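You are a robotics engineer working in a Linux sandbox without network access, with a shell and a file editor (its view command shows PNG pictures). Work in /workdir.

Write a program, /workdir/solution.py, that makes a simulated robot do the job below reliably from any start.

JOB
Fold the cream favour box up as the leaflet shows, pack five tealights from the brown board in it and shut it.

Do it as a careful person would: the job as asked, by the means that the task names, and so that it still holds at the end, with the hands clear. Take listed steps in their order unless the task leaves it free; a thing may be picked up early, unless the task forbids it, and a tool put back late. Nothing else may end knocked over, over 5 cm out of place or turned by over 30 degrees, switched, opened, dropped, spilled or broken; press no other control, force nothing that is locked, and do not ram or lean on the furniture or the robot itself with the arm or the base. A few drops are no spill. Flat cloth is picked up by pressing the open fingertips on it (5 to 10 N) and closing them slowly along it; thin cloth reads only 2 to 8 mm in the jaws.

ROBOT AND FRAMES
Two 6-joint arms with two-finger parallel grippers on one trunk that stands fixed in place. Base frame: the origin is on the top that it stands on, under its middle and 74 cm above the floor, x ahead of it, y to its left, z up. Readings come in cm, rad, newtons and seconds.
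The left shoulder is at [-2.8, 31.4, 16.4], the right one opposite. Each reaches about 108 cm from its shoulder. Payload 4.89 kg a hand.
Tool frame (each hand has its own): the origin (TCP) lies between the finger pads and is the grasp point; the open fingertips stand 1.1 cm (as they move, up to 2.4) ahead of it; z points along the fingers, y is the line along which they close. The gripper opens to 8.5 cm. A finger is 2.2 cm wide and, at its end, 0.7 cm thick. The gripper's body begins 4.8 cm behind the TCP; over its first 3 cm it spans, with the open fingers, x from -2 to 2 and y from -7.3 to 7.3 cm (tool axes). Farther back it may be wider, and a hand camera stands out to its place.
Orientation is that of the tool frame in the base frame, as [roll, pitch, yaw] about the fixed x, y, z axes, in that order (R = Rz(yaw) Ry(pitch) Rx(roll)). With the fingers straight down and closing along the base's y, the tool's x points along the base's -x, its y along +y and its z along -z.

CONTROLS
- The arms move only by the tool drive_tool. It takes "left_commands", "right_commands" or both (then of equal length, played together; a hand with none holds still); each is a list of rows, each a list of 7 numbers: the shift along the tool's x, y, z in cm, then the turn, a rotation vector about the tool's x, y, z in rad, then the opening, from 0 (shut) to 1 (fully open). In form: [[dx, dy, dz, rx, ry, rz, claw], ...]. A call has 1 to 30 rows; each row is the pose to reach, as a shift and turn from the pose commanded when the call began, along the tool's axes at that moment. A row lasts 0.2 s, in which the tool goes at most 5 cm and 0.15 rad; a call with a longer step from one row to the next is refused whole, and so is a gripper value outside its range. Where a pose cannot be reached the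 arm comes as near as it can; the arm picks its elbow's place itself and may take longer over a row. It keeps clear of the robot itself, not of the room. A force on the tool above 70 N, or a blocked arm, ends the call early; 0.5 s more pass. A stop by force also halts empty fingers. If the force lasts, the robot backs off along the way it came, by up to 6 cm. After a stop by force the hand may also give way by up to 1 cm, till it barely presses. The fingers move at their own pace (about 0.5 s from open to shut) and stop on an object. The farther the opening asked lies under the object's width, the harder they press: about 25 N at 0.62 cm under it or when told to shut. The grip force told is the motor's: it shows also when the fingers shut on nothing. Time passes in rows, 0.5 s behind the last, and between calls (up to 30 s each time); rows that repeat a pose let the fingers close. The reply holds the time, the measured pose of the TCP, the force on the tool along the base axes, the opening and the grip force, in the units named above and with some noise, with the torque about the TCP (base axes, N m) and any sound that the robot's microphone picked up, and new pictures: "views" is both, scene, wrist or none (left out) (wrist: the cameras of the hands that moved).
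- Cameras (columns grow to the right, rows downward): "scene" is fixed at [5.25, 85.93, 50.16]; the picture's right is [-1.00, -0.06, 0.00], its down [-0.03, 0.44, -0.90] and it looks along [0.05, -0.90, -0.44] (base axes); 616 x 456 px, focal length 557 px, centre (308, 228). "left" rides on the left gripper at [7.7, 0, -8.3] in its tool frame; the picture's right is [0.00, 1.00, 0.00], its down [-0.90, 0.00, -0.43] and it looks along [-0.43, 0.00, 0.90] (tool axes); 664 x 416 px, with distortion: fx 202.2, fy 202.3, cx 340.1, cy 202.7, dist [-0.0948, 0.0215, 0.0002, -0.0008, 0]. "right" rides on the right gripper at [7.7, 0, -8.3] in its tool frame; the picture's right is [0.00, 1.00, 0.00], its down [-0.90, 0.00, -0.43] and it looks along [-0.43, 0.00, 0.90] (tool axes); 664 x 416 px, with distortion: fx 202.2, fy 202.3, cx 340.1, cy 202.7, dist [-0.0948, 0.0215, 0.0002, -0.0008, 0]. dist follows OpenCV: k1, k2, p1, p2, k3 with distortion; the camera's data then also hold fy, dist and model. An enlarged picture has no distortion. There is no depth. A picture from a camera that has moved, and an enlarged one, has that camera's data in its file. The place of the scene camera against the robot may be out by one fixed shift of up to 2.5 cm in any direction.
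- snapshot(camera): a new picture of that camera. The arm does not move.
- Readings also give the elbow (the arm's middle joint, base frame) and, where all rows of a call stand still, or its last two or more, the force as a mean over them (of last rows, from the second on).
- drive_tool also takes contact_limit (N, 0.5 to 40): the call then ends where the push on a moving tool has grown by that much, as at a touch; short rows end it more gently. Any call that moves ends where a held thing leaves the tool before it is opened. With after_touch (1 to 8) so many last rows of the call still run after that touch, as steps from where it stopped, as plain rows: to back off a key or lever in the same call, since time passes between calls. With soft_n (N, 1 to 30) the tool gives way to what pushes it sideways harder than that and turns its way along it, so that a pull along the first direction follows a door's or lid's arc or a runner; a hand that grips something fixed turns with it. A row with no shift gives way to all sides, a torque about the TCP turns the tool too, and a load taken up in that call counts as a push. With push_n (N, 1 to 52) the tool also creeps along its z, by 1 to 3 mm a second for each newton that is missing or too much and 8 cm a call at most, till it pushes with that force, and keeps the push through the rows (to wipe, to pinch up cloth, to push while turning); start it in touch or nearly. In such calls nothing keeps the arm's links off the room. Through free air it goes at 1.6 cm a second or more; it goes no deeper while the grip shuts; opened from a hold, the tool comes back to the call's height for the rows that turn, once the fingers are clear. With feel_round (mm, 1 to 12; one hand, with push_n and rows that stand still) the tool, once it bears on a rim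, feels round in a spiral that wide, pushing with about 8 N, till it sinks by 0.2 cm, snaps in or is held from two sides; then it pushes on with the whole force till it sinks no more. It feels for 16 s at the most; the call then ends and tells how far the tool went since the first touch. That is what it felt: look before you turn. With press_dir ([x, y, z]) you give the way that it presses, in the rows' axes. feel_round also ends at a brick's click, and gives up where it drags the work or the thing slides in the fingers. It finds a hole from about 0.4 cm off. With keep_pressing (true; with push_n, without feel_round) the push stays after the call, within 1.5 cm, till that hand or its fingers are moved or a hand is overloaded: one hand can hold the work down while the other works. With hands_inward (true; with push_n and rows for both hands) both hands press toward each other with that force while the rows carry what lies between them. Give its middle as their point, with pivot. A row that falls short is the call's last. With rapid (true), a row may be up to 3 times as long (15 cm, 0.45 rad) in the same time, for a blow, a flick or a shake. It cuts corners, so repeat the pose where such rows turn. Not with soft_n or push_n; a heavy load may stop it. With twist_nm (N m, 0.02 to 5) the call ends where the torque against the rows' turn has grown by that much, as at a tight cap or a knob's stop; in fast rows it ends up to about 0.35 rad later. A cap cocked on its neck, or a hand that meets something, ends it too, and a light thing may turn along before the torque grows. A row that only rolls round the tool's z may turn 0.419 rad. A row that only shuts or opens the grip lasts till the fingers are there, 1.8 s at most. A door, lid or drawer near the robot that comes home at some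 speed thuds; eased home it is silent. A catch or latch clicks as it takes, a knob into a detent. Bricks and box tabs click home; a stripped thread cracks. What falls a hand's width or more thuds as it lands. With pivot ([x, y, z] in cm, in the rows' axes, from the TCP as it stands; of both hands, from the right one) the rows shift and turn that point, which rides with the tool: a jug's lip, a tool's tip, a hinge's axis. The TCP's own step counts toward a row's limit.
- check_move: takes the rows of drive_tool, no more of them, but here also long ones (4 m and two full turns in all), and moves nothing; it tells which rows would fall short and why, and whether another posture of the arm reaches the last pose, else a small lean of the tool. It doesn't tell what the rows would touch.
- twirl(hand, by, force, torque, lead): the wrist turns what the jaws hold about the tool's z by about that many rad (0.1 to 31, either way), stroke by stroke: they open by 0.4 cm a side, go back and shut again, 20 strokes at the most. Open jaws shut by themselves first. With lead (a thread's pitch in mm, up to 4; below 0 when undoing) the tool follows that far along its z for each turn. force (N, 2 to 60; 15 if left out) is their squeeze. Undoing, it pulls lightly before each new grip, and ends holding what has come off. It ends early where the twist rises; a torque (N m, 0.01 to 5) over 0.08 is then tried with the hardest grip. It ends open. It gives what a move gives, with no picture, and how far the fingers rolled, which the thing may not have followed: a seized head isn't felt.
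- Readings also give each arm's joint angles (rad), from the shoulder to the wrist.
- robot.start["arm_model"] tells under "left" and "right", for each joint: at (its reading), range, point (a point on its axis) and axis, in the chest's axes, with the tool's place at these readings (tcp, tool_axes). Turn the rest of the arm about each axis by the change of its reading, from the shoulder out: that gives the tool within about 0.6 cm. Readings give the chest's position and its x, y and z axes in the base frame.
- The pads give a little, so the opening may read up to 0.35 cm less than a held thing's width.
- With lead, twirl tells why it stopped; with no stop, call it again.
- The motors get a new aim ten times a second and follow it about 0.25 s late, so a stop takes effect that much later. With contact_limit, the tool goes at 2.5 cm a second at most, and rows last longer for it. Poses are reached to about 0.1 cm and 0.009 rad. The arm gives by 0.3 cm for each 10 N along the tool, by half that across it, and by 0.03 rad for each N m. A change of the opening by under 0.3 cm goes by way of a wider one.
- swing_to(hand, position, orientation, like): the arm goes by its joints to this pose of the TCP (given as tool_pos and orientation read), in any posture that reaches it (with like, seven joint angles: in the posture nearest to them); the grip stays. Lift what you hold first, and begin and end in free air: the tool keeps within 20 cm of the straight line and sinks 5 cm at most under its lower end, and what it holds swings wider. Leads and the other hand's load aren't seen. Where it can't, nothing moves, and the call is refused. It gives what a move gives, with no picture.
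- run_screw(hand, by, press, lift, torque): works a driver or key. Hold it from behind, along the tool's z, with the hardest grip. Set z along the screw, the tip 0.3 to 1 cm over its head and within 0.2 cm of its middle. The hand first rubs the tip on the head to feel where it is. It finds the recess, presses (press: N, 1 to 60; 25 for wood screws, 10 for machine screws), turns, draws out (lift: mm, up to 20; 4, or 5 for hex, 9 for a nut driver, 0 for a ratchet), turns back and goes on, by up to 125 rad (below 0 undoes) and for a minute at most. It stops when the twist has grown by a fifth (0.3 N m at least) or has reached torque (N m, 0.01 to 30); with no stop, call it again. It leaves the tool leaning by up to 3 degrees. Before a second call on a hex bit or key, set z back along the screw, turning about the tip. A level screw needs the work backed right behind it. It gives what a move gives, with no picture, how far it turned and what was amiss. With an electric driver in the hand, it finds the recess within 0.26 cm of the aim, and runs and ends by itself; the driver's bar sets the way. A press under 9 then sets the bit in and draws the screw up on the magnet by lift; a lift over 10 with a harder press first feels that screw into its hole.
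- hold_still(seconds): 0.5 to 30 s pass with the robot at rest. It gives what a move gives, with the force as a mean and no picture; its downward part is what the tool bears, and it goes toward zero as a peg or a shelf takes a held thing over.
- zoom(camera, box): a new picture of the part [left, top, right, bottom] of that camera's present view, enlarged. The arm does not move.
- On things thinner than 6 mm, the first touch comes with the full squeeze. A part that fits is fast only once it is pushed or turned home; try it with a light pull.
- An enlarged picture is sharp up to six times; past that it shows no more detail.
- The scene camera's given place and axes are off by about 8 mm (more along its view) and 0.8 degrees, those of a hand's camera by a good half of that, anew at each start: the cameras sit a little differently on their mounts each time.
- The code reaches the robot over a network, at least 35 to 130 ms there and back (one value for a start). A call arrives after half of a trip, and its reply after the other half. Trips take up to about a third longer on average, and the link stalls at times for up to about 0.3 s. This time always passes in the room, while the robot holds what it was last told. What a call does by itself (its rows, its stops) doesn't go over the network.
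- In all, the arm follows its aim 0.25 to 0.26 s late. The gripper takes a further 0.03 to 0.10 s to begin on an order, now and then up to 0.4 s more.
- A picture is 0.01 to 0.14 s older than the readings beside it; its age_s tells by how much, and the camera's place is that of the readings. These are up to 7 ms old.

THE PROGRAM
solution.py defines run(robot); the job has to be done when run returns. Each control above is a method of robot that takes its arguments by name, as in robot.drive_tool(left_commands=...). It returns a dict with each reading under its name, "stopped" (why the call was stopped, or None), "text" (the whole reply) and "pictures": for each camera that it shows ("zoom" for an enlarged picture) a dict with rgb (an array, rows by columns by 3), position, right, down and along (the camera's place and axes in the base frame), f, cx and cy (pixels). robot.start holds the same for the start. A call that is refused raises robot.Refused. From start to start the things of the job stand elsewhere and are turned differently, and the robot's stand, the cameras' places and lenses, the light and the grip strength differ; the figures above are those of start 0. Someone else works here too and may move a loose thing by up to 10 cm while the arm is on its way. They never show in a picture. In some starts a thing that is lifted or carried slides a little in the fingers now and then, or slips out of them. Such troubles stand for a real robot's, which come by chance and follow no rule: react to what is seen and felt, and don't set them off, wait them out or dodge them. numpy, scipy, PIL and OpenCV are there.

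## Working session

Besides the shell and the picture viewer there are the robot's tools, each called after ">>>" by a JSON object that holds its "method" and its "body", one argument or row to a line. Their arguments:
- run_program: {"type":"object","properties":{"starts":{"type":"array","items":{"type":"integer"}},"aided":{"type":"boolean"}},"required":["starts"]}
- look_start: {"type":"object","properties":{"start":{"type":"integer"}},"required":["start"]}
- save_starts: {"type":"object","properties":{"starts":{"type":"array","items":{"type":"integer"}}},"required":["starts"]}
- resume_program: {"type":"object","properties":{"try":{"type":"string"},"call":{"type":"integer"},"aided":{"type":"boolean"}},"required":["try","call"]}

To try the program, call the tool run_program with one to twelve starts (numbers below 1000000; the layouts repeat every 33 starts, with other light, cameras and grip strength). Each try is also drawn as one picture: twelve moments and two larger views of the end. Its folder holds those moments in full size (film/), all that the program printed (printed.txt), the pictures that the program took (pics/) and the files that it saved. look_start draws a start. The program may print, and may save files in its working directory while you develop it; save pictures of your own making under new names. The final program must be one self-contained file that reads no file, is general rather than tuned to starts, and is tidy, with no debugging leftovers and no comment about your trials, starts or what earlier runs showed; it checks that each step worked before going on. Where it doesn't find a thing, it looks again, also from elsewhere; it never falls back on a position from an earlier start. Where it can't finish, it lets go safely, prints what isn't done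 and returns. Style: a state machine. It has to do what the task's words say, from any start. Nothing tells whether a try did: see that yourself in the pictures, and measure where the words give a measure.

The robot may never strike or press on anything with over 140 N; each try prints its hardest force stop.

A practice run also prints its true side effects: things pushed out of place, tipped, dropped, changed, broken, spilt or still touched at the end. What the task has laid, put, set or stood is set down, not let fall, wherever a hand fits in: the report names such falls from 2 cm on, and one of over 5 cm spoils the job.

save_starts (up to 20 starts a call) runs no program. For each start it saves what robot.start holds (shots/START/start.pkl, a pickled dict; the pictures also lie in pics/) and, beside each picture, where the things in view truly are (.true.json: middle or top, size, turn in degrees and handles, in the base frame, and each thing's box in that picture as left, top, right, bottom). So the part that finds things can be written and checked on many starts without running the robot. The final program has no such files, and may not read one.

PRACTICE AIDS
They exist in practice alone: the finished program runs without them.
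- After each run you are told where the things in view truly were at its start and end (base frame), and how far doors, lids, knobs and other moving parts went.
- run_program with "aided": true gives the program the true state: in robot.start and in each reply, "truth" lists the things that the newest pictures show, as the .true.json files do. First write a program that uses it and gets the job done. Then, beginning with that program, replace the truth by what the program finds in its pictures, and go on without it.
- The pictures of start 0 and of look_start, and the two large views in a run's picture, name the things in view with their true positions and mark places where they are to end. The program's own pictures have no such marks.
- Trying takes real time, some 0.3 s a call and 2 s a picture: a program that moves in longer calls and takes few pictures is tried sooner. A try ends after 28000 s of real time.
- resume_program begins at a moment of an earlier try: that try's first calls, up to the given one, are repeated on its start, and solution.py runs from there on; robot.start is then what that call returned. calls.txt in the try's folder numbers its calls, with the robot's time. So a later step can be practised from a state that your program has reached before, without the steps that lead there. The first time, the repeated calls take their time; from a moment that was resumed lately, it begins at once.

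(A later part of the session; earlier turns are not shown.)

```bash
cd /workdir && cat mk.sh && wc -l src/*.py && cat src/a_geom.py
```

```text
#!/bin/bash
cd /workdir; cat src/a_geom.py src/b_rig.py src/c_eyes.py src/d_plan.py src/e_fold.py src/f_pack.py src/z_dev.py "$@" > solution.py; python3 -m pyflakes solution.py 2>/dev/null; python3 -m py_compile solution.py
  343 src/a_geom.py
  193 src/b_rig.py
   29 src/c_eyes.py
  275 src/c_see.py
  262 src/d_plan.py
  309 src/e_fold.py
   98 src/f_pack.py
   30 src/x1.py
    9 src/x2.py
   50 src/y_truth.py
   21 src/z_dev.py
 1619 total
"""Fold the favour box as its leaflet shows, pack five tealights in it and shut it.

Lengths are in cm and angles in degrees, except joint angles. For every fold one hand presses the
card down while the other bends a panel well past its final angle, since creases spring back.
"""
import re
from collections import namedtuple

import cv2
import numpy as np
from scipy import ndimage, optimize
from scipy.spatial.transform import Rotation

X, Y, Z = np.eye(3)
Pose = namedtuple('Pose', 'p R w')  # TCP position, tool axes, opening


class Trouble(Exception):
    """A step cannot go on as planned."""


# ---------------------------------------------------------------- geometry

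def norm(v):
    return np.sqrt(np.einsum('...i,...i', v, v))


def unit(v):
    v = np.asarray(v, float)
    return v / np.maximum(norm(v), 1e-9)[..., None]


def sind(a):
    return np.sin(np.radians(a))


def cosd(a):
    return np.cos(np.radians(a))


def rot(axis, angle):
    return cv2.Rodrigues(unit(axis) * np.radians(angle))[0]


def rot_z(angle):
    c, s = cosd(angle), sind(angle)
    o = 0 * c
    return np.stack([np.stack(row, -1) for row in ((c, -s, o), (s, c, o), (o, o, o + 1))], -2)


def turn_between(a, b):
    return Rotation.from_matrix(a.T @ b).as_rotvec()


def frame(z, y):
    """Tool axes with the fingers along z, closing as nearly along y as they can."""
    z = unit(z)
    y = unit(y - z * (y * z).sum(-1, keepdims=True))
    return np.stack([np.cross(y, z), y, z], -1)


def apply(R, p):
    return (R @ np.asarray(p, float)[..., None])[..., 0]


def vec(*parts):
    return np.stack(np.broadcast_arrays(*parts), -1).astype(float)


def chain(a, b, n):
    return [a + (b - a) * t for t in np.linspace(0, 1, n)]


def rect(x0, x1, y0, y1):
    return [(x0, y0), (x1, y0), (x1, y1), (x0, y1)]


def to_world(place, points):
    """Points (n, 3) of a thing that stands at place = (x, y, yaw), or at each of many places."""
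    place = np.asarray(place, float)
    return points @ np.swapaxes(rot_z(place[..., 2]), -1, -2) + (place * [1, 1, 0])[..., None, :]


def to_local(place, points):
    place = np.asarray(place, float)
    return (points - (place * [1, 1, 0])[..., None, :]) @ rot_z(place[..., 2])


def pose_at(place, pose):
    place = np.asarray(place, float)
    turn = rot_z(place[..., 2])
    return Pose(apply(turn, pose.p) + place * [1, 1, 0], turn @ pose.R, pose.w)


def shifted(pose, step):
    return pose._replace(p=pose.p + step)


def gaps(a, ra, b, rb):
    """Smallest distance between two sets of spheres."""
    a, b = a.astype('f'), b.astype('f')
    d = a @ np.swapaxes(-2 * b, -1, -2)
    d += (a * a).sum(-1)[..., :, None]
    d += (b * b).sum(-1)[..., None, :]
    np.sqrt(np.abs(d, out=d), out=d)
    d -= np.add.outer(ra + np.zeros(a.shape[-2]), rb + np.zeros(b.shape[-2])).astype('f')
    return d.reshape(*d.shape[:-2], -1).min(-1)


def least(*values):
    return np.minimum.reduce(np.broadcast_arrays(*values))


def search(score, low, high, enough, rng, first=1200, rounds=14):
    """Evolutionary search in a box. score(candidates, floor) may skip what falls under floor."""
    low, high = np.array(low, float), np.array(high, float)
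    new = rng.uniform(low, high, (first, len(low)))
    best, values = new[:0], np.zeros(0)
    for i in range(rounds):
        values = np.r_[values, score(new, values[-1] if i else -15)]
        order = np.argsort(-values)[:40]
        best, values = np.r_[best, new][order], values[order]
        if values[0] > enough:
            break
        steps = rng.normal(size=(400, len(low))) * (rng.random((400, len(low))) < .4)
        new = np.clip(best[rng.integers(0, 40, 400)] + steps * (high - low) * .15 * .85 ** i, low, high)
    return values[0], best[0]


# ---------------------------------------------------------------- the robot's shape
# The left arm (side -1) mirrors the right one (side 1). An arm is a string of spheres:
# foot, shoulder, upper arm, elbow, forearm, wrist, gripper, camera and fingers.

FOOT = np.array([6, -42, 16.4])
JOINT_LOW = np.array([-1.6, -1.5, .4, -1, .45, -2.95])
JOINT_HIGH = np.array([2.3, 1.8, 2.76, 4.6, 2.7, 2.95])
RADII = np.repeat([10.4, 8.3, 6.1, 8.2, 7, 5.2, 4.6, 6.4, 4.6, 4.7, 3.8, 4.6, 4.1, 2.7, 1.2, 1.5, 1.2],
                  [4, 4, 7, 5, 3, 1, 3, 4, 2, 2, 1, 2, 3, 1, 1, 6, 4])
UPPER, ELBOW, WRIST, HAND, TIPS = 8, 17, 29, 36, 49
MAST = np.array(chain(vec(0, 0, 10), vec(-17, 0, 80), 24) + chain(vec(-10, 0, 10), vec(6, 0, 10), 7)
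                + [vec(0, 0, 4), vec(-17, 0, 82)])
MAST_RADII = np.repeat([3.2, 2.7, 4.8, 10], [24, 7, 1, 1])
TIP_CORNERS = np.array([[x, y, 0] for x in (1.1, -1.1) for y in (.65, -.65)])
STIFFNESS = 30  # N per cm


def tip_length(width):
    """How far the fingertips stand ahead of the TCP at this opening."""
    return 2.4 - 5.715 * (.995 - np.sqrt(1 - ((np.asarray(width) / 2 - .577) / 5.715) ** 2))


def tip_at(point, R, width):
    return Pose(point - tip_length(width) * R[..., 2], R, width)


def inverse(side, pose):
    """Joint angles for a pose, and whether they are usable."""
    mirror = np.array([1, side, 1.])
    z, x = pose.R[..., 2] * mirror, pose.R[..., 0] * mirror
    centre = pose.p * mirror - 24.2 * z - FOOT
    radius = norm(centre[..., :2])
    q1 = np.arctan2(centre[..., 1], centre[..., 0]) - np.arcsin(np.minimum(13.4 / radius, 1))
    q1 = (q1 + 2.2) % (2 * np.pi) - 2.2
    out = vec(np.cos(q1), np.sin(q1), 0)
    across = np.cross(Z, out)
    q5 = np.arccos(np.clip((z * across).sum(-1), -1, 1))
    link = unit(np.cross(z, across))
    pitch = np.arctan2(-link[..., 2], (link * out).sum(-1))
    wrist = centre - 10 * link
    u, h = (wrist * out).sum(-1), wrist[..., 2]
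    bend = (u * u + h * h - 42.5 ** 2 - 39.2 ** 2) / (2 * 42.5 * 39.2)
    q3 = np.arccos(np.clip(bend, -1, 1))
    q2 = np.arctan2(u, h) - np.arctan2(39.2 * np.sin(q3), 42.5 + 39.2 * np.cos(q3))
    q4 = (q2 + q3 - pitch + 1.335) % (2 * np.pi) - 1.335
    q6 = np.arctan2((np.cross(-link, x) * z).sum(-1), (-link * x).sum(-1))
    q = vec(q1, q2, q3, q4, q5, q6)
    return q, joints_usable(q) & (radius > 14)


def joints_usable(q, slack=0.):
    """Within the limits and away from singular postures."""
    q2, q23, pitch = q[..., 1], q[..., 1] + q[..., 2], q[..., 1] + q[..., 2] - q[..., 3]
    reach = 42.5 * np.sin(q2) + 39.2 * np.sin(q23) + 10 * np.cos(pitch)
    return (q > JOINT_LOW - slack).all(-1) & (q < JOINT_HIGH + slack).all(-1) & (reach > 8 - 30 * slack)


def forward(side, q, width=0.):
    """The tool's pose and the arm's spheres at these joint angles."""
    q1, q2, q3, q4, q5, q6 = (q[..., i, None] for i in range(6))
    out = np.cos(q1) * X + np.sin(q1) * Y
    n = np.cross(Z, out)
    upper = np.sin(q2) * out + np.cos(q2) * Z
    fore = np.sin(q2 + q3) * out + np.cos(q2 + q3) * Z
    pitch = q2 + q3 - q4
    link = np.cos(pitch) * out - np.sin(pitch) * Z
    z = n * np.cos(q5) - (np.sin(pitch) * out + np.cos(pitch) * Z) * np.sin(q5)
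    x = -link * np.cos(q6) - np.cross(z, link) * np.sin(q6)
    y = np.cross(z, x)
    foot = FOOT + 0 * out
    shoulder, elbow = foot + 13.8 * n, foot + .7 * n + 42.5 * upper
    wrist1 = elbow + 39.2 * fore
    wrist2 = wrist1 + 12.7 * n
    wrist3 = wrist2 + 10 * link
    tcp = wrist3 + 24.2 * z
    w = np.asarray(width, float)[..., None]
    tip = tcp + tip_length(w) * z
    spheres = (chain(foot - 10 * Z, foot + 2 * Z, 4) + chain(shoulder - 10 * n, shoulder + 2 * n, 4)
               + chain(shoulder + 4 * upper, shoulder + 40 * upper, 9) + chain(elbow + 2 * n, elbow + 14 * n, 3)
               + chain(elbow + fore, elbow + 36 * fore, 9) + chain(wrist1 - 2 * n, wrist1 + 12 * n, 4)
               + chain(wrist2 + 3 * link, wrist2 + 11 * link, 3) + chain(wrist3 - 2 * z, wrist3 + 15.5 * z, 5)
               + [tcp + 8.2 * x - 9.4 * z, tcp + 5.5 * x - 12 * z]
               + [point for s in (1, -1) for point in chain(tip + s * (w / 2 + 1.8) * y - 5.3 * z,
                                                            tcp + s * (4.9 + .08 * w) * y - (6.6 + .28 * w) * z, 3)]
               + [tip + s * (w / 2 + .3) * y - h * z for s in (1, -1) for h in (1.2, 3)])
    mirror = np.array([1, side, 1.])
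    x, z = x * mirror, z * mirror
    return Pose(tcp * mirror, np.stack([x, np.cross(z, x), z], -1), width), np.stack(spheres, -2) * mirror


def arm_gap(a, b):
    return np.minimum(gaps(a[..., ELBOW:, :], RADII[ELBOW:], b, RADII),
                      gaps(a[..., :ELBOW, :], RADII[:ELBOW], b[..., ELBOW:, :], RADII[ELBOW:]))


# ---------------------------------------------------------------- the box's shape
# Box frame: origin in the middle of the base, y toward the lid. A state maps panels to fold angles.

CARD = .3
Panel = namedtuple('Panel', 'parent hinge out length outline')
PANELS = {
    'base': Panel(None, 0 * X, X, 0, rect(-8.66, 8.66, -6.69, 6.66)),
    'front wall': Panel('base', -6.69 * Y, -Y, 5.29, rect(-8.66, 8.66, -11.98, -6.69)),
    'wall top': Panel('front wall', -11.98 * Y, -Y, .68, rect(-8.3, 8.3, -12.66, -11.98)),
    'inner wall': Panel('wall top', -12.66 * Y, -Y, 5.24, rect(-8.05, 8.05, -17.9, -12.66)),
    'back wall': Panel('base', 6.66 * Y, Y, 5.28, rect(-8.66, 8.66, 6.66, 11.94)),
    'lid': Panel('back wall', 11.94 * Y, Y, 12.46, rect(-8.18, 8.18, 11.94, 24.25)),
    'flap': Panel('lid', 24.25 * Y, Y, 4.45, [(-7.75, 24.25), (7.75, 24.25), (6.5, 28.7), (-6.5, 28.7)]),
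}
for sx, hand in ((-1, 'left'), (1, 'right')):
    PANELS[hand + ' side'] = Panel('base', sx * 8.66 * X, sx * X, 5.26, rect(sx * 8.66, sx * 13.92, -6.31, 6.31))
    PANELS[hand + ' wing'] = Panel('lid', sx * 8.18 * X, sx * X, 4.45, [
        (sx * x, y) for x, y in ((8.18, 12.45), (9.9, 13.3), (11.4, 14.9), (12.65, 17.4), (12.65, 21.85), (8.18, 23.8))])
    for sy, end in ((-1, 'front'), (1, 'back')):
        PANELS[f'{hand} {end} ear'] = Panel(hand + ' side', sy * 6.31 * Y, sy * Y, 5.9, [
            (sx * x, sy * y) for x, y in ((9, 6.31), (13.7, 6.31), (13.7, 10.7), (12.2, 12.2), (9, 12.2))])
SIDES = ['left side', 'right side']
EARS = ['left front ear', 'right front ear', 'left back ear', 'right back ear']
FRONT = ['front wall', 'wall top', 'inner wall']
LID_FLAPS = ['left wing', 'right wing', 'flap']


def folded(name, points, state):
    """Where points of a panel of the flat blank come to lie."""
    points = np.array(points, float)
    while name != 'base':
        panel = PANELS[name]
        if state.get(name):
            hinge = panel.hinge + CARD / 2 * Z
            points = hinge + (points - hinge) @ rot(np.cross(panel.out, Z), state[name]).T
        name = panel.parent
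    return points


def standing_sides(state):
    return [name for name in SIDES if state.get(name, 0) > 50]


def along(outline, step):
    corners = np.array(outline, float)
    return np.concatenate([np.linspace(a, b, int(norm(b - a) / step) + 1, endpoint=False)
                           for a, b in zip(corners, np.roll(corners, -1, 0))])


def thinned(points):
    return points[np.unique(np.round(points / 1.5), axis=0, return_index=True)[1]]


def box_points(state):
    return thinned(np.concatenate([folded(name, vec(*along(panel.outline, 2.2).T, CARD / 2), state)
                                   for name, panel in PANELS.items()]))


def raised(points):
    return np.r_[points[points[:, 2] > 1.5], [-50 * Z]]


# ---------------------------------------------------------------- the room

BOARD = np.array([8.5, 12, .9])  # half width, half length, thickness
LEAFLET = np.array([21, 9.65, 26.5])  # half width, half depth, height
LIGHT_RADIUS, LIGHT_HEIGHT = 2.1, 2.
TABLE_DEPTH = 70


class Room:
    """Where things were last seen, and how much room that leaves."""

    def __init__(self):
        self.box = self.board = self.leaflet = None  # places (x, y, yaw)
        self.state = {}
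        self.lights = np.zeros((0, 3))  # middles of the tealights outside the box
        self.table = None  # x of its back and front edge

    def table_gap(self, points):
        return np.minimum(points[..., 0] - self.table[0], self.table[1] - points[..., 0])

    def leaflet_gap(self, points, radii):
        if self.leaflet is None:
            return (points[..., 2] - radii - LEAFLET[2]).min(-1)
        x, y, z = np.moveaxis(to_local(self.leaflet, points), -1, 0)
        slope = .551 * z - .834 * (y + LEAFLET[1]) - .5
        return (np.maximum.reduce([abs(x) - LEAFLET[0], abs(y) - LEAFLET[1], z - LEAFLET[2], slope]) - radii).min(-1)

    def arm_gap(self, spheres):
        """Room round an arm. It stays over the table; only an elbow on the box's side may overhang."""
        def part(first, last=None):
            return spheres[..., first:last, :], RADII[first:last]
        x, y, z = np.moveaxis(part(UPPER)[0], -1, 0)
        r = RADII[UPPER:]
        y = abs(y) if self.board is None else y * np.sign(self.board[1])
        gap = least(gaps(*part(32), *part(0, 14)), gaps(*part(WRIST, 31), *part(0, 4)) + 2,
                    gaps(*part(UPPER), MAST, MAST_RADII), (z - r)[..., :TIPS - UPPER].min(-1),
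                    (least(60 - x, 34 + x, 61 - y, 78 + y) - r).min(-1), self.leaflet_gap(*part(WRIST)))
        return gap

    def light_gap(self, spheres, lights=None):
        lights = self.lights if lights is None else lights
        return gaps(spheres[..., HAND:, :], RADII[HAND:], np.r_[lights, [-50 * Z]], 1.5)

    def box_gap(self, places, points):
        """Room round the box's points at each of these places. Flat card slides under the robot."""
        world, z = to_world(places, points), points[:, 2]
        beside = abs(to_local(self.board, world))[..., :2] - BOARD[:2]
        beside = norm(np.maximum(beside, 0)) + np.minimum(beside.max(-1), 0)
        feet = norm(np.abs(world[..., :2] * [0, 1]) + world[..., :2] * [1, 0] - [FOOT[0], -FOOT[1]])
        high = z > 6.5
        return least(self.leaflet_gap(world, 0), np.maximum(beside, z - 3).min(-1),
                     (norm(world[..., :2]) - 5 + 20 * (z < .8)).min(-1), (feet - 10.8 + 11 * (z < 2)).min(-1),
                     gaps(world[:, high], 0, MAST, MAST_RADII) if high.any() else 9,
                     gaps(world, 0, np.r_[self.lights, [-50 * Z]], LIGHT_RADIUS),
                     self.table_gap(places) - 7)
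```

```bash
cd /workdir && cat src/b_rig.py src/c_eyes.py
```

```text
# ---------------------------------------------------------------- moving

class Arm:
    def __init__(self, name, reply):
        self.name, self.side = name, 1 if name == 'right' else -1
        self.holding = False
        self.white, self.camera_error = None, np.zeros(6)
        self.read(reply)
        self.aim = self.pose

    def read(self, reply):
        def get(key):
            return np.array(reply[f'{self.name}_{key}'], float)
        axes = Rotation.from_euler('xyz', get('orientation')).as_matrix()
        self.pose = Pose(get('tool_pos'), axes, float(np.clip(get('gripper_width'), 0, 8.5)))
        self.force = get('ft_force')
        self.q = np.delete(get('joint angles'), 2)

    def spheres(self):
        return forward(self.side, self.q, self.pose.w)[1]


class Rig:
    """Both arms, moved along checked paths."""

    def __init__(self, robot, room):
        self.robot, self.room = robot, room
        self.arms = [Arm('left', robot.start), Arm('right', robot.start)]
        self.rng = np.random.default_rng(0)
        self.lost_hold, self.sounds = False, ''

    def other(self, arm):
        return self.arms[arm is self.arms[0]]

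    def call(self, name, **arguments):
        try:
            reply = getattr(self.robot, name)(**arguments)
        except self.robot.Refused as why:
            raise Trouble(f'{name} was refused: {why}')
        DEV.called(name, reply)  #DEV
        self.sounds += ''.join(re.findall(r'heard:.*', reply['text']))
        for arm in self.arms:
            if arm.name + '_tool_pos' in reply:
                arm.read(reply)
        return reply

    def play(self, paths, step=4., turn=.14, wait=0, **options):
        """Move the arms through poses. A hand that holds the card down keeps pressing meanwhile.
        Returns whether a contact limit ended the move."""
        count = len(next(iter(paths.values())))
        paths = {**{arm: [arm.aim] * count for arm in self.arms if arm.holding}, **paths}
        rows = {arm: [arm.aim] for arm in paths}
        for i in range(count):
            legs = {arm: (rows[arm][-1], path[i], turn_between(rows[arm][-1].R, path[i].R))
                    for arm, path in paths.items()}
            n = int(max(max(norm(b.p - a.p) / step, norm(r) / turn) for a, b, r in legs.values()) + .999) or 1
            for arm, (a, b, r) in legs.items():
                rows[arm] += [Pose(a.p + (b.p - a.p) * t, a.R @ Rotation.from_rotvec(r * t).as_matrix(), b.w)
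                              for t in np.arange(1, n + 1) / n]
        rows = {arm: poses[1:] + poses[-1:] * wait for arm, poses in rows.items()}
        while any(rows.values()):
            n = min(next((i for i, pose in enumerate(poses[:30]) if norm(turn_between(arm.aim.R, pose.R)) > 2.6),
                         min(30, len(poses))) for arm, poses in rows.items())
            commands = {arm.name + '_commands': [
                [*map(float, arm.aim.R.T @ (p - arm.aim.p)), *map(float, turn_between(arm.aim.R, R)), float(w / 8.5)]
                for p, R, w in poses[:n]] for arm, poses in rows.items()}
            reply = self.call('drive_tool', views='none', **commands, **options)
            stopped = reply['stopped'] or ('out of reach' in reply['text'] and 'a pose was out of reach')
            if not stopped:
                for arm in rows:
                    arm.aim, rows[arm] = rows[arm][n - 1], rows[arm][n:]
                continue
            DEV.log('   stop:', stopped[:400], '|', DEV.extra(reply), *[a.q for a in rows])  #DEV
            for arm in rows:
                arm.aim = arm.pose._replace(w=arm.aim.w)
            if 'left the tool' in stopped:
                self.lost_hold = True
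                done = int(re.search(r'row (\d+)', stopped)[1]) - 1
                return self.play({arm: poses[done:] for arm, poses in rows.items()}, 4.9, .149, **options)
            if 'as much as was asked' in stopped:
                return True
            raise Trouble(stopped)
        return False

    def spheres_at(self, arm, poses):
        """The arm's spheres at these poses, and the room round each."""
        poses = Pose(*map(np.array, zip(*poses)))
        q, usable = inverse(arm.side, poses)
        spheres = forward(arm.side, q, poses.w)[1]
        return spheres, np.where(usable, self.room.arm_gap(spheres), -20)

    def path_gap(self, arm, poses):
        """The room round an arm along these poses, with the other arm parked at its best."""
        spheres, gap = self.spheres_at(arm, poses)
        q = inverse(arm.side, Pose(*map(np.array, zip(*poses))))[0]
        if gap.min() < 0 or abs(np.diff(q, axis=0)).max(initial=0) > 2:
            return min(gap.min(), -1)
        return min(gap.min(), self.parkings(self.other(arm), spheres[::3])[2].max() - 1)

    def parkings(self, arm, others):
        """Raised postures of an arm: joint angles, poses, and their gaps to these spheres of the other arm."""
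        q = np.array([[q1, -.12, bend, bend - .12, np.pi / 2, np.clip(arm.q[5], -1.5, 1.5)]
                      for q1 in (1.7, 1.3, .9, .5, 0, -.4) for bend in (1.2, .7)])
        poses, spheres = forward(arm.side, q, np.zeros(len(q)))
        gap = arm_gap(others[:, None], spheres[None]).min(0)
        return q, poses, np.where(self.room.arm_gap(spheres) > 1.5, gap, -20)

    def route(self, arm, goal, width, margin):
        """Joint angles along a free way to goal, by two random trees; None if there is none."""
        start, others = arm.q, self.other(arm).spheres()
        box = np.zeros((1, 3)) if self.room.box is None else to_world(self.room.box, box_points(self.room.state))

        def line(a, b):
            return np.linspace(a, b, int(abs(a - b).max() / .04) + 2)

        def clearance(q):
            spheres = forward(arm.side, q, width + 0 * q[:, 0])[1]
            hand, radii = spheres[:, WRIST:], RADII[WRIST:]
            return least(self.room.arm_gap(spheres), arm_gap(spheres, others), (hand[..., 2] - radii).min(-1) - 6,
                         gaps(hand, radii, raised(box), 0))

        def free(q):
            need = least(margin, ends[0] - .3 + 4 * abs(q - start).max(1), ends[1] - .3 + 4 * abs(q - goal).max(1))
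            return (clearance(q) > need) & joints_usable(q, .08)

        def nearest(tree, q):
            return min(tree, key=lambda branch: abs(branch[-1] - q).sum())

        ends = clearance(np.array([start, goal]))
        if arm_gap(forward(arm.side, goal, width)[1], others) < .2:
            return None
        trees, way = [[[start]], [[goal]]], [start, goal]
        if not free(line(start, goal)).all():
            for i in range(600):
                growing, facing = trees[i % 2], trees[1 - i % 2]
                q = growing[self.rng.integers(len(growing))][-1] + self.rng.normal(size=6) * [.4, .3, .3, .3, .2, .4]
                branch = nearest(growing, q)
                leg = line(branch[-1], q)
                reached = np.cumprod(free(leg)).sum()
                if reached < 3:
                    continue
                growing.append(branch + [leg[reached - 1]])
                meeting = nearest(facing, leg[reached - 1])
                if free(line(leg[reached - 1], meeting[-1])).all():
                    way = (growing[-1] + meeting[::-1])[::-1 if i % 2 else 1]
                    break
            else:
                return None
        legs, i = [], 0
        while i < len(way) - 1:
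            j = next((j for j in range(len(way) - 1, i + 1, -1) if free(line(way[i], way[j])).all()), i + 1)
            legs.append(line(way[i], way[j]))
            i = j
        return np.concatenate(legs)

    def travel(self, arm, goal, may_park=True):
        """Bring a hand through free air to a pose."""
        q, usable = inverse(arm.side, goal)
        if not usable:
            raise Trouble('a pose is out of reach')
        for margin in (3, 1.5):
            way = self.route(arm, q, max(goal.w, arm.pose.w), margin)
            if way is not None:
                break
        else:
            if not may_park or self.other(arm).holding:
                raise Trouble(f'no free way for the {arm.name} arm')
            self.park(self.other(arm), forward(arm.side, np.linspace(arm.q, q, 8), np.zeros(8))[1])
            return self.travel(arm, goal, False)
        p, R, _ = forward(arm.side, way)[0]
        rows = [0]
        for i in range(1, len(way) - 1):
            if norm(p[i + 1] - p[rows[-1]]) > 4.8 or norm(turn_between(R[rows[-1]], R[i + 1])) > .148:
                rows.append(i)
        self.play({arm: [Pose(p[i], R[i], goal.w) for i in rows[1:]] + [goal]}, 4.9, .149, wait=1)
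        arm.aim = arm.pose._replace(w=goal.w)

    def park(self, arm, others, first=True):
        """Take an arm up out of the way of these spheres of the other arm."""
        q, poses, gap = self.parkings(arm, others)
        blocked = self.parkings(arm, self.other(arm).spheres()[None])[2] < 2
        best = np.argmax(least(3 * gap - 6, gap, 7) - .3 * abs(q - arm.q).max(1) - abs(q[:, 0] - .6) - blocked * (2 if first else 30))
        if blocked[best] and first:
            self.park(self.other(arm), forward(arm.side, q[best][None], np.zeros(1))[1], False)
        self.travel(arm, Pose(poses.p[best], poses.R[best], 0.), False)

    def make_way(self, arm, poses):
        """Park the other arm if it stands near these poses."""
        spheres, idle = self.spheres_at(arm, poses)[0], self.other(arm)
        if arm_gap(spheres, idle.spheres()).min() < 5:
            self.park(idle, spheres)


# ---------------------------------------------------------------- looking

class Eyes:
    def __init__(self, rig):
        self.rig, self.room = rig, rig.room

    def go_look(self, target, yaws, heights, favourite=None):
        """Bring a hand's camera over a point, with the other hand out of the view. Returns the arm."""
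        rig, options = self.rig, []
        for arm in rig.arms:
            for rank, height in enumerate(heights):
                for yaw in yaws:
                    for lean in (0, -15, 15):
                        R = rot_z(yaw) @ frame(vec(0, sind(lean), -cosd(lean)), Y)
                        pose = Pose(target - height * R[:, 2] - 3 * R[:, 0], R, 0.)
                        turn = abs(inverse(arm.side, pose)[0] - arm.q).max()
                        value = min(rig.path_gap(arm, [pose]), 3) - .3 * rank - .03 * abs(lean) - .1 * turn
                        options.append((value + .4 * (arm is favourite), arm, pose))
        value, arm, pose = max(options, key=lambda option: option[0])
        if value < 0:
            raise Trouble('no hand can look from there')
        idle, spheres = rig.other(arm), rig.spheres_at(arm, [pose])[0]
        sight = np.array(chain(target, pose.p, 5))
        if arm_gap(spheres, idle.spheres()).min() < 5 or gaps(idle.spheres()[ELBOW:], RADII[ELBOW:], sight, 0) < 14:
            rig.park(idle, spheres)
        rig.travel(arm, pose)
        return arm
```

```bash
cd /workdir && cat src/c_see.py
```

```text
# ---------------------------------------------------------------- reading pictures

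GRIPPER_OUTLINE = np.array([(322, 224), (362, 224), (368, 262), (580, 416), (104, 416), (316, 262)])


class View:
    """A hand camera's picture. Each colour is a layer: 1 on it, -1 off it, 0 where the robot hides things."""

    def __init__(self, picture, arm, spheres, radii):
        self.arm, self.picture = arm, picture
        self.axes = np.array([picture[key] for key in ('right', 'down', 'along')]).T
        r, g, b = np.moveaxis(100 * np.log(picture['rgb'].astype('f') + 6), -1, 0)
        self.sharp = np.dstack([(r + g + b) / 3, (r + g) / 2 - b, r - g])
        soft = cv2.GaussianBlur(self.sharp, (0, 0), 1)
        light = soft[..., 0] - np.percentile(soft[..., 0], 90)
        if arm.white is None:
            bright = soft[light > -25]
            counts, levels = np.histogram(bright[:, 1], 80, (-20, 20))
            arm.white = np.median(bright[abs(bright[:, 1] - levels[ndimage.gaussian_filter(counts, 2).argmax()]) < 2], 0)
        yellow, red = soft[..., 1] - arm.white[1], soft[..., 2] - arm.white[2]
        purple, brown = (yellow < -14) & (red > 6), (yellow > 12) & (red > 4 + .42 * yellow)
        hidden = np.uint8((light < -125) & (yellow < 9) | (yellow < -7) & ~ndimage.binary_dilation(purple, iterations=3))
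        hidden, robot = cv2.morphologyEx(hidden, cv2.MORPH_OPEN, np.ones((3, 3))), np.zeros_like(hidden)
        cv2.fillPoly(robot, [GRIPPER_OUTLINE], 1)
        for (u, v), distance, radius in zip(self.pixels(spheres), norm(spheres - self.origin()), radii):
            if distance > radius + 1:
                cv2.circle(robot, (int(u), int(v)), int(picture['f'] * radius / distance), 1, -1)
        seen = 1 - cv2.dilate(hidden | robot, np.ones((5, 5))).astype('f')
        cream = np.where(brown, -1, np.clip((yellow - 4.5 + np.minimum(light + 25, 0) / 12) / 2, -1, 1))
        self.layers = {name: (seen * layer).astype('f') for name, layer in dict(
            seen=1, cream=cream * ~purple, brown=2. * brown - 1 + purple, purple=2. * purple - 1).items()}
        self.layers['table'] = np.where((light > -75) | purple | brown, 1, -1).astype('f') * (1 - robot)

    def origin(self):
        return self.picture['position'] + self.axes @ self.arm.camera_error[:3]

    def pixels(self, points):
        picture, (k1, k2, p1, p2, _) = self.picture, self.picture['dist']
        rays = (points - self.origin()) @ (self.axes @ rot(self.arm.camera_error[3:], norm(self.arm.camera_error[3:])))
        depth = np.maximum(rays[..., 2], .3 * norm(rays[..., :2]) + 1e-6)
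        x, y = rays[..., 0] / depth, rays[..., 1] / depth
        r2 = x * x + y * y
        scale = 1 + r2 * (k1 + k2 * r2) + 2 * (p1 * y + p2 * x)
        return vec(picture['f'] * (x * scale + p2 * r2) + picture['cx'], picture['fy'] * (y * scale + p1 * r2) + picture['cy'])

    def colour(self, name, points):
        return sample(self.layers[name], self.pixels(points))

    def edge_strength(self, points, directions, lines, reach):
        """Look across edges for a sharp step or, where lines is set, a dark line. Returns the pixels,
        the pixel shift of one step across, and the strength at each step within reach."""
        at = self.pixels(points)
        along = self.pixels(points + .1 * directions) - at
        size = np.maximum(.5, .08 * self.picture['f'] / norm(points - self.origin()))[:, None]
        across = unit(along)[:, ::-1] * [1, -1] * size
        line = at[:, None] + np.arange(-reach - 6, reach + 7)[:, None] * across[:, None]
        profile = sum(sample(self.sharp, line + k * along[:, None]) for k in (-3, -1, 1, 3))[..., :2] / [-90, 24]

        def near(k):
            return profile[:, 6 + k:profile.shape[1] - 6 + k]
        step = np.maximum(abs(near(2) - near(-2)) - .35 * abs(near(6) - near(-6)), 0)
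        ridge = np.maximum(near(0) - (near(3) + near(-3)) / 2, 0)
        strength = np.where(lines[:, None], ridge.sum(-1), 1.4 * step.sum(-1))
        seen = sample(self.layers['seen'], line[:, reach + 2:reach + 11:4]).min(1) > .99
        return at, across, strength, seen & (norm(along) > .4 * size[:, 0])


def sample(image, pixels):
    flat = pixels.reshape(-1, 2).astype('f')
    rows = np.resize(flat, (len(flat) // 256 + 1, 256, 2))
    values = cv2.remap(image, rows, None, cv2.INTER_LINEAR)
    return values.reshape(-1, *image.shape[2:])[:len(flat)].reshape(pixels.shape[:-1] + image.shape[2:])


def grid(xs, ys, z=0.):
    return vec(*np.meshgrid(xs, ys), z).reshape(-1, 3)


class Pattern:
    """Points of a thing that have a colour (sign 1) or lack it (sign -1)."""

    def __init__(self, colour, inside, outside=np.zeros((0, 3))):
        self.colour, self.points = colour, np.r_[inside, outside]
        self.signs = np.r_[np.ones(len(inside)), -np.ones(len(outside)) * len(inside) / max(len(outside), 1)] / len(inside)

    def values(self, views, places):
        world = to_world(places, self.points)
        return sum(view.colour(self.colour, world) for view in views) * self.signs / len(views)

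    def agreement(self, views, place):
        """How much of the pattern is in sight, and how well that part agrees (-1 to 1)."""
        values = self.values(views, place)
        return abs(values).sum() / abs(self.signs).sum(), values.sum() / (abs(values).sum() + 1e-6)

    def locate(self, views, middle, span, rng, first=1500):
        def score(places, _):
            return np.concatenate([self.values(views, part).sum(-1) for part in np.array_split(places, len(places) // 400)])
        place = search(score, np.subtract(middle, span), np.add(middle, span), 9, rng, first, 7)[1]
        near = np.minimum(span, [2.5, 2.5, 8])
        return search(score, place - near, place + near, 9, rng, 400, 5)[1]


def leaflet_pattern():
    def face(points):
        return vec(points[:, 0], points[:, 1] * .551 - LEAFLET[1], points[:, 1] * .834)
    drawings = [(x, y) for y in (14.7, 23.5) for x in (-15.2, -5, 5.1)] + [(15.2, 24)]
    inside = [grid([x - 2, x, x + 2], [y - 1, y + 1]) for x, y in drawings]
    inside += [grid([x - 3, x, x + 3], [4.4, 7]) for x in (-10.3, 10.1)]
    paper = [grid([-19, -17, -3.5, 0, 4, 16.5, 19], [3, 7]), grid(np.arange(-18, 19, 4), [10.4, 19.2, 27.7]),
             grid([12, 15, 18], [13, 16])]
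    return Pattern('cream', face(np.concatenate(inside)), face(np.concatenate(paper)))


def board_pattern():
    rim = [vec(*along(rect(-8.5 - d, 8.5 + d, -12 - d, 12 + d), 2.5).T, BOARD[2]) for d in (-.8, -2, .4, 1.6)]
    return Pattern('brown', np.r_[rim[0], rim[1]], np.r_[rim[2], rim[3]])


def find_lights(views, middle, half, height):
    """Tealights within half of a point, as purple discs on a map of the level of their middles."""
    offsets = np.arange(-half, half, .15)
    points = vec(*np.meshgrid(offsets + middle[0], offsets + middle[1]), height)
    purple = [view.colour('purple', points) for view in views]
    purple = sum(purple) / np.maximum(sum(abs(layer) for layer in purple), 1)
    radius = .15 * norm(vec(*np.mgrid[-18:19, -18:19]))
    disc = np.clip(2.2 - radius, 0, .8) - .15 * (abs(radius - 2.45) < .25)
    response, found = cv2.filter2D(purple, -1, disc / disc[disc > 0].sum(), borderType=cv2.BORDER_CONSTANT), []
    while response.max() > .4:
        peak = points[np.unravel_index(response.argmax(), response.shape)]
        distance = norm(points - peak)
        weights = np.maximum(response - response.max() + .1, 0) * (distance < 1.2)
        found.append(np.tensordot(weights, points, 2) / weights.sum())
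        response[distance < 3.3] = -1
    return np.reshape(found, (-1, 3))


def find_table(views):
    """The x of the table's back and front edge."""
    xs = np.arange(-70, 95, .5)
    points = vec(*np.meshgrid(xs, np.arange(-50, 51, 2)), 0)
    profile = np.sign(sum(view.colour('table', points) for view in views)).mean(0)
    front = xs[np.convolve(profile, np.ones(2 * TABLE_DEPTH))[:len(xs)].argmax()]
    return front - TABLE_DEPTH + 1, front - 1


class BoxModel:
    """The box's edges and faces, and how they fit some views."""

    def __init__(self):
        self.names = list(PANELS)
        self.borders = np.zeros((len(PANELS), max(len(panel.outline) for panel in PANELS.values()), 3))
        rows = []
        for i, panel in enumerate(PANELS.values()):
            corners = vec(*np.array(panel.outline).T, 0)
            for j, (a, b) in enumerate(zip(corners, np.roll(corners, -1, 0))):
                direction, n = unit(b - a), int(norm(b - a) / 1.1 + .3)
                out = np.cross(direction, Z) * np.sign(np.cross(direction, Z) @ (a - corners.mean(0)))
                self.borders[i, j] = *out[:2], -out @ a
                rows += [(i, a + (b - a) * (k + .5) / n, direction, out) for k in range(n)]
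        self.owner, self.point, self.direction, self.out = map(np.array, zip(*rows))
        beyond = self.inside(self.point + .1 * self.out)
        self.hinge = np.where(beyond.any(0), np.maximum(beyond.argmax(0), self.owner), 0)
        self.fill = np.r_[grid(np.arange(-13.2, 14, 2.4), np.arange(-17.3, 28.5, 2.27), CARD / 2)]
        covered = self.inside(self.fill, .3)
        self.fill, self.fill_owner = self.fill[covered.any(0)], covered.argmax(0)[covered.any(0)]

    def inside(self, points, margin=0.):
        """For each panel, which of these points of the blank (or of its own list) lie in it."""
        return (points[..., :2] @ np.swapaxes(self.borders[..., :2], 1, 2) + self.borders[:, None, :, 2]
                + margin * norm(self.borders[:, None, :, :2]) <= 0).all(-1)

    def frames(self, place, state):
        """Each panel's turn and shift from the blank into the world."""
        frames = {None: (rot_z(place[2]), place * [1, 1, 0])}
        for name, panel in PANELS.items():
            (R, t), hinge = frames[panel.parent], panel.hinge + CARD / 2 * Z
            turn = R @ rot(vec(panel.out[1], -panel.out[0], 0), state[name]) if state.get(name) else R
            frames[name] = turn, t + (R - turn) @ hinge
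        return map(np.array, zip(*list(frames.values())[1:]))

    def pattern(self, state):
        R, t = self.frames(np.zeros(3), state)
        return Pattern('cream', thinned(apply(R[self.fill_owner], self.fill) + t[self.fill_owner]))

    def edges(self, view, place, state, reach):
        """The edge points in sight: their panels, their places on the blank, and what edge_strength finds."""
        R, t = self.frames(place, state)
        eyes = apply(np.swapaxes(R, 1, 2), view.origin() - t) - CARD / 2 * Z
        toward = unit(eyes[self.owner] - self.point)
        face, bend = np.sign(toward[:, 2:]), np.array([state.get(name, 0) for name in self.names])[self.hinge]
        lines = np.where(self.hinge > 0, abs(bend) < 15, (toward * self.out).sum(-1) > .25)
        local = self.point + CARD / 2 * (Z + face * (Z * ((self.hinge > 0) | ~lines)[:, None]
                                                     - self.out * np.clip(bend / 90, -1, 1)[:, None]))
        world = apply(R[self.owner], local) + t[self.owner]
        rays = (world - view.origin()) @ R
        share = -eyes[:, 2:] / np.where(abs(rays[..., 2]) < 1e-6, 1e-6, rays[..., 2])
        blocked = self.inside(eyes[:, None] + share[..., None] * rays) & (share > 0) & ((1 - share) * norm(rays) > .1)
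        blocked[self.owner, np.arange(len(world))] = False
        rows = ~blocked.any(0)
        *found, seen = view.edge_strength(world[rows], apply(R[self.owner], self.direction)[rows], lines[rows], reach)
        return [part[seen] for part in (self.owner[rows], self.hinge[rows], local[rows], *found)]

    def support(self, views, place, state):
        """Per panel, the evidence for this shape and the most that its edges in sight could give."""
        evidence, most = np.zeros((2, len(PANELS)))
        R, t = self.frames(place, state)
        for view in views:
            owner, hinge, _, _, _, strength = self.edges(view, place, state, 2)
            weight = np.where(hinge > 0, .25, 1)
            np.add.at(evidence, owner, weight * (np.minimum((strength * [.6, .9, 1, .9, .6]).max(1), .9) - .4))
            np.add.at(most, owner, weight * .5)
            cream = view.colour('cream', apply(R[self.fill_owner], self.fill) + t[self.fill_owner])
            np.add.at(evidence, self.fill_owner, np.minimum(cream, 0) * .7)
        return evidence, most

    def refine(self, views, place, state, spreads, reaches=(10, 6, 3), arms=(), firmness=.5):
        """Fit the place, the panels' angles within their spreads, and these arms' cameras to the edges."""
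        names = list(spreads)
        start = np.r_[place, [state.get(name, 0) for name in names], np.zeros(6 * len(arms))]
        spread = np.r_[np.array([1, 1, 4]) / firmness, list(spreads.values()), ([.4] * 3 + [.5] * 3) * len(arms)]
        values = np.r_[start[:3 + len(names)], *(arm.camera_error for arm in arms)]

        def unpack(values):
            for arm, error in zip(arms, values[3 + len(names):].reshape(-1, 6)):
                arm.camera_error = error
            return values[:3], {**state, **dict(zip(names, values[3:]))}

        def misses(values):
            R, t = self.frames(*unpack(values))
            return np.concatenate([((view.pixels(apply(R[owner], local) + t[owner]) - at) * across).sum(-1)
                                   for view, owner, local, at, across in matches])

        for reach in reaches:
            matches, weights = [], []
            for view in views:
                owner, hinge, local, at, across, strength = self.edges(view, *unpack(values), reach)
                steps = np.arange(-reach, reach + 1)
                peak = (np.sqrt(strength) * np.exp(-.5 * (steps / reach) ** 2)).argmax(1)
                around = strength ** 2 * (abs(steps - steps[peak, None]) <= 2) + 1e-9
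                at = at + across * (around @ steps / around.sum(1))[:, None]
                matches.append((view, owner, local, at, across / norm(across)[:, None] ** 2))
                weights.append(np.clip(strength[np.arange(len(at)), peak] - .15, 0, .8) * np.where(hinge > 0, .3, 1))
            miss = misses(values)
            slopes = np.array([(misses(values + .01 * step) - miss) / .01 for step in np.eye(len(values))]).T
            change = 0 * values
            for scale in (reach, reach / 2, max(reach / 4, 1), 1):
                weight = .5 * np.concatenate(weights) / (1 + ((miss + slopes @ change) / scale) ** 2) ** 2
                change = -np.linalg.solve(slopes.T * weight @ slopes + np.diag(spread ** -2),
                                          slopes.T * weight @ miss + (values - start) / spread ** 2)
            values = values + change
        return unpack(values)

    def fit(self, views, place, state, worked):
        """The evidence, place and state that result from a guess. Panels that do not fit are tried at all angles."""
        def refine(place, state, reaches):
            spreads = {name: 15 if name in worked else 3 for name in state if abs(state[name]) > 4}
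            return self.refine(views, place, {name: state[name] for name in spreads}, spreads, reaches)

        place, state = refine(place, state, (12, 7, 4))
        for _ in range(2):
            evidence, most = self.support(views, place, state)
            doubtful = [name for name, got, could in zip(PANELS, evidence, most)
                        if name != 'base' and got < could * (.5 if name in worked else .1) - 1]
            before = state
            for name in doubtful:
                trials = [state] + [{**state, name: angle} for angle in range(-45 * ('ear' in name), 136, 5)]
                values = [self.support(views, place, trial)[0].sum() for trial in trials]
                values[0] += 1 if name in worked else 3
                state = trials[np.argmax(values)]
            if state is before:
                break
            place, state = refine(place, state, (6, 3))
        return self.support(views, place, state)[0].sum(), place, state
```

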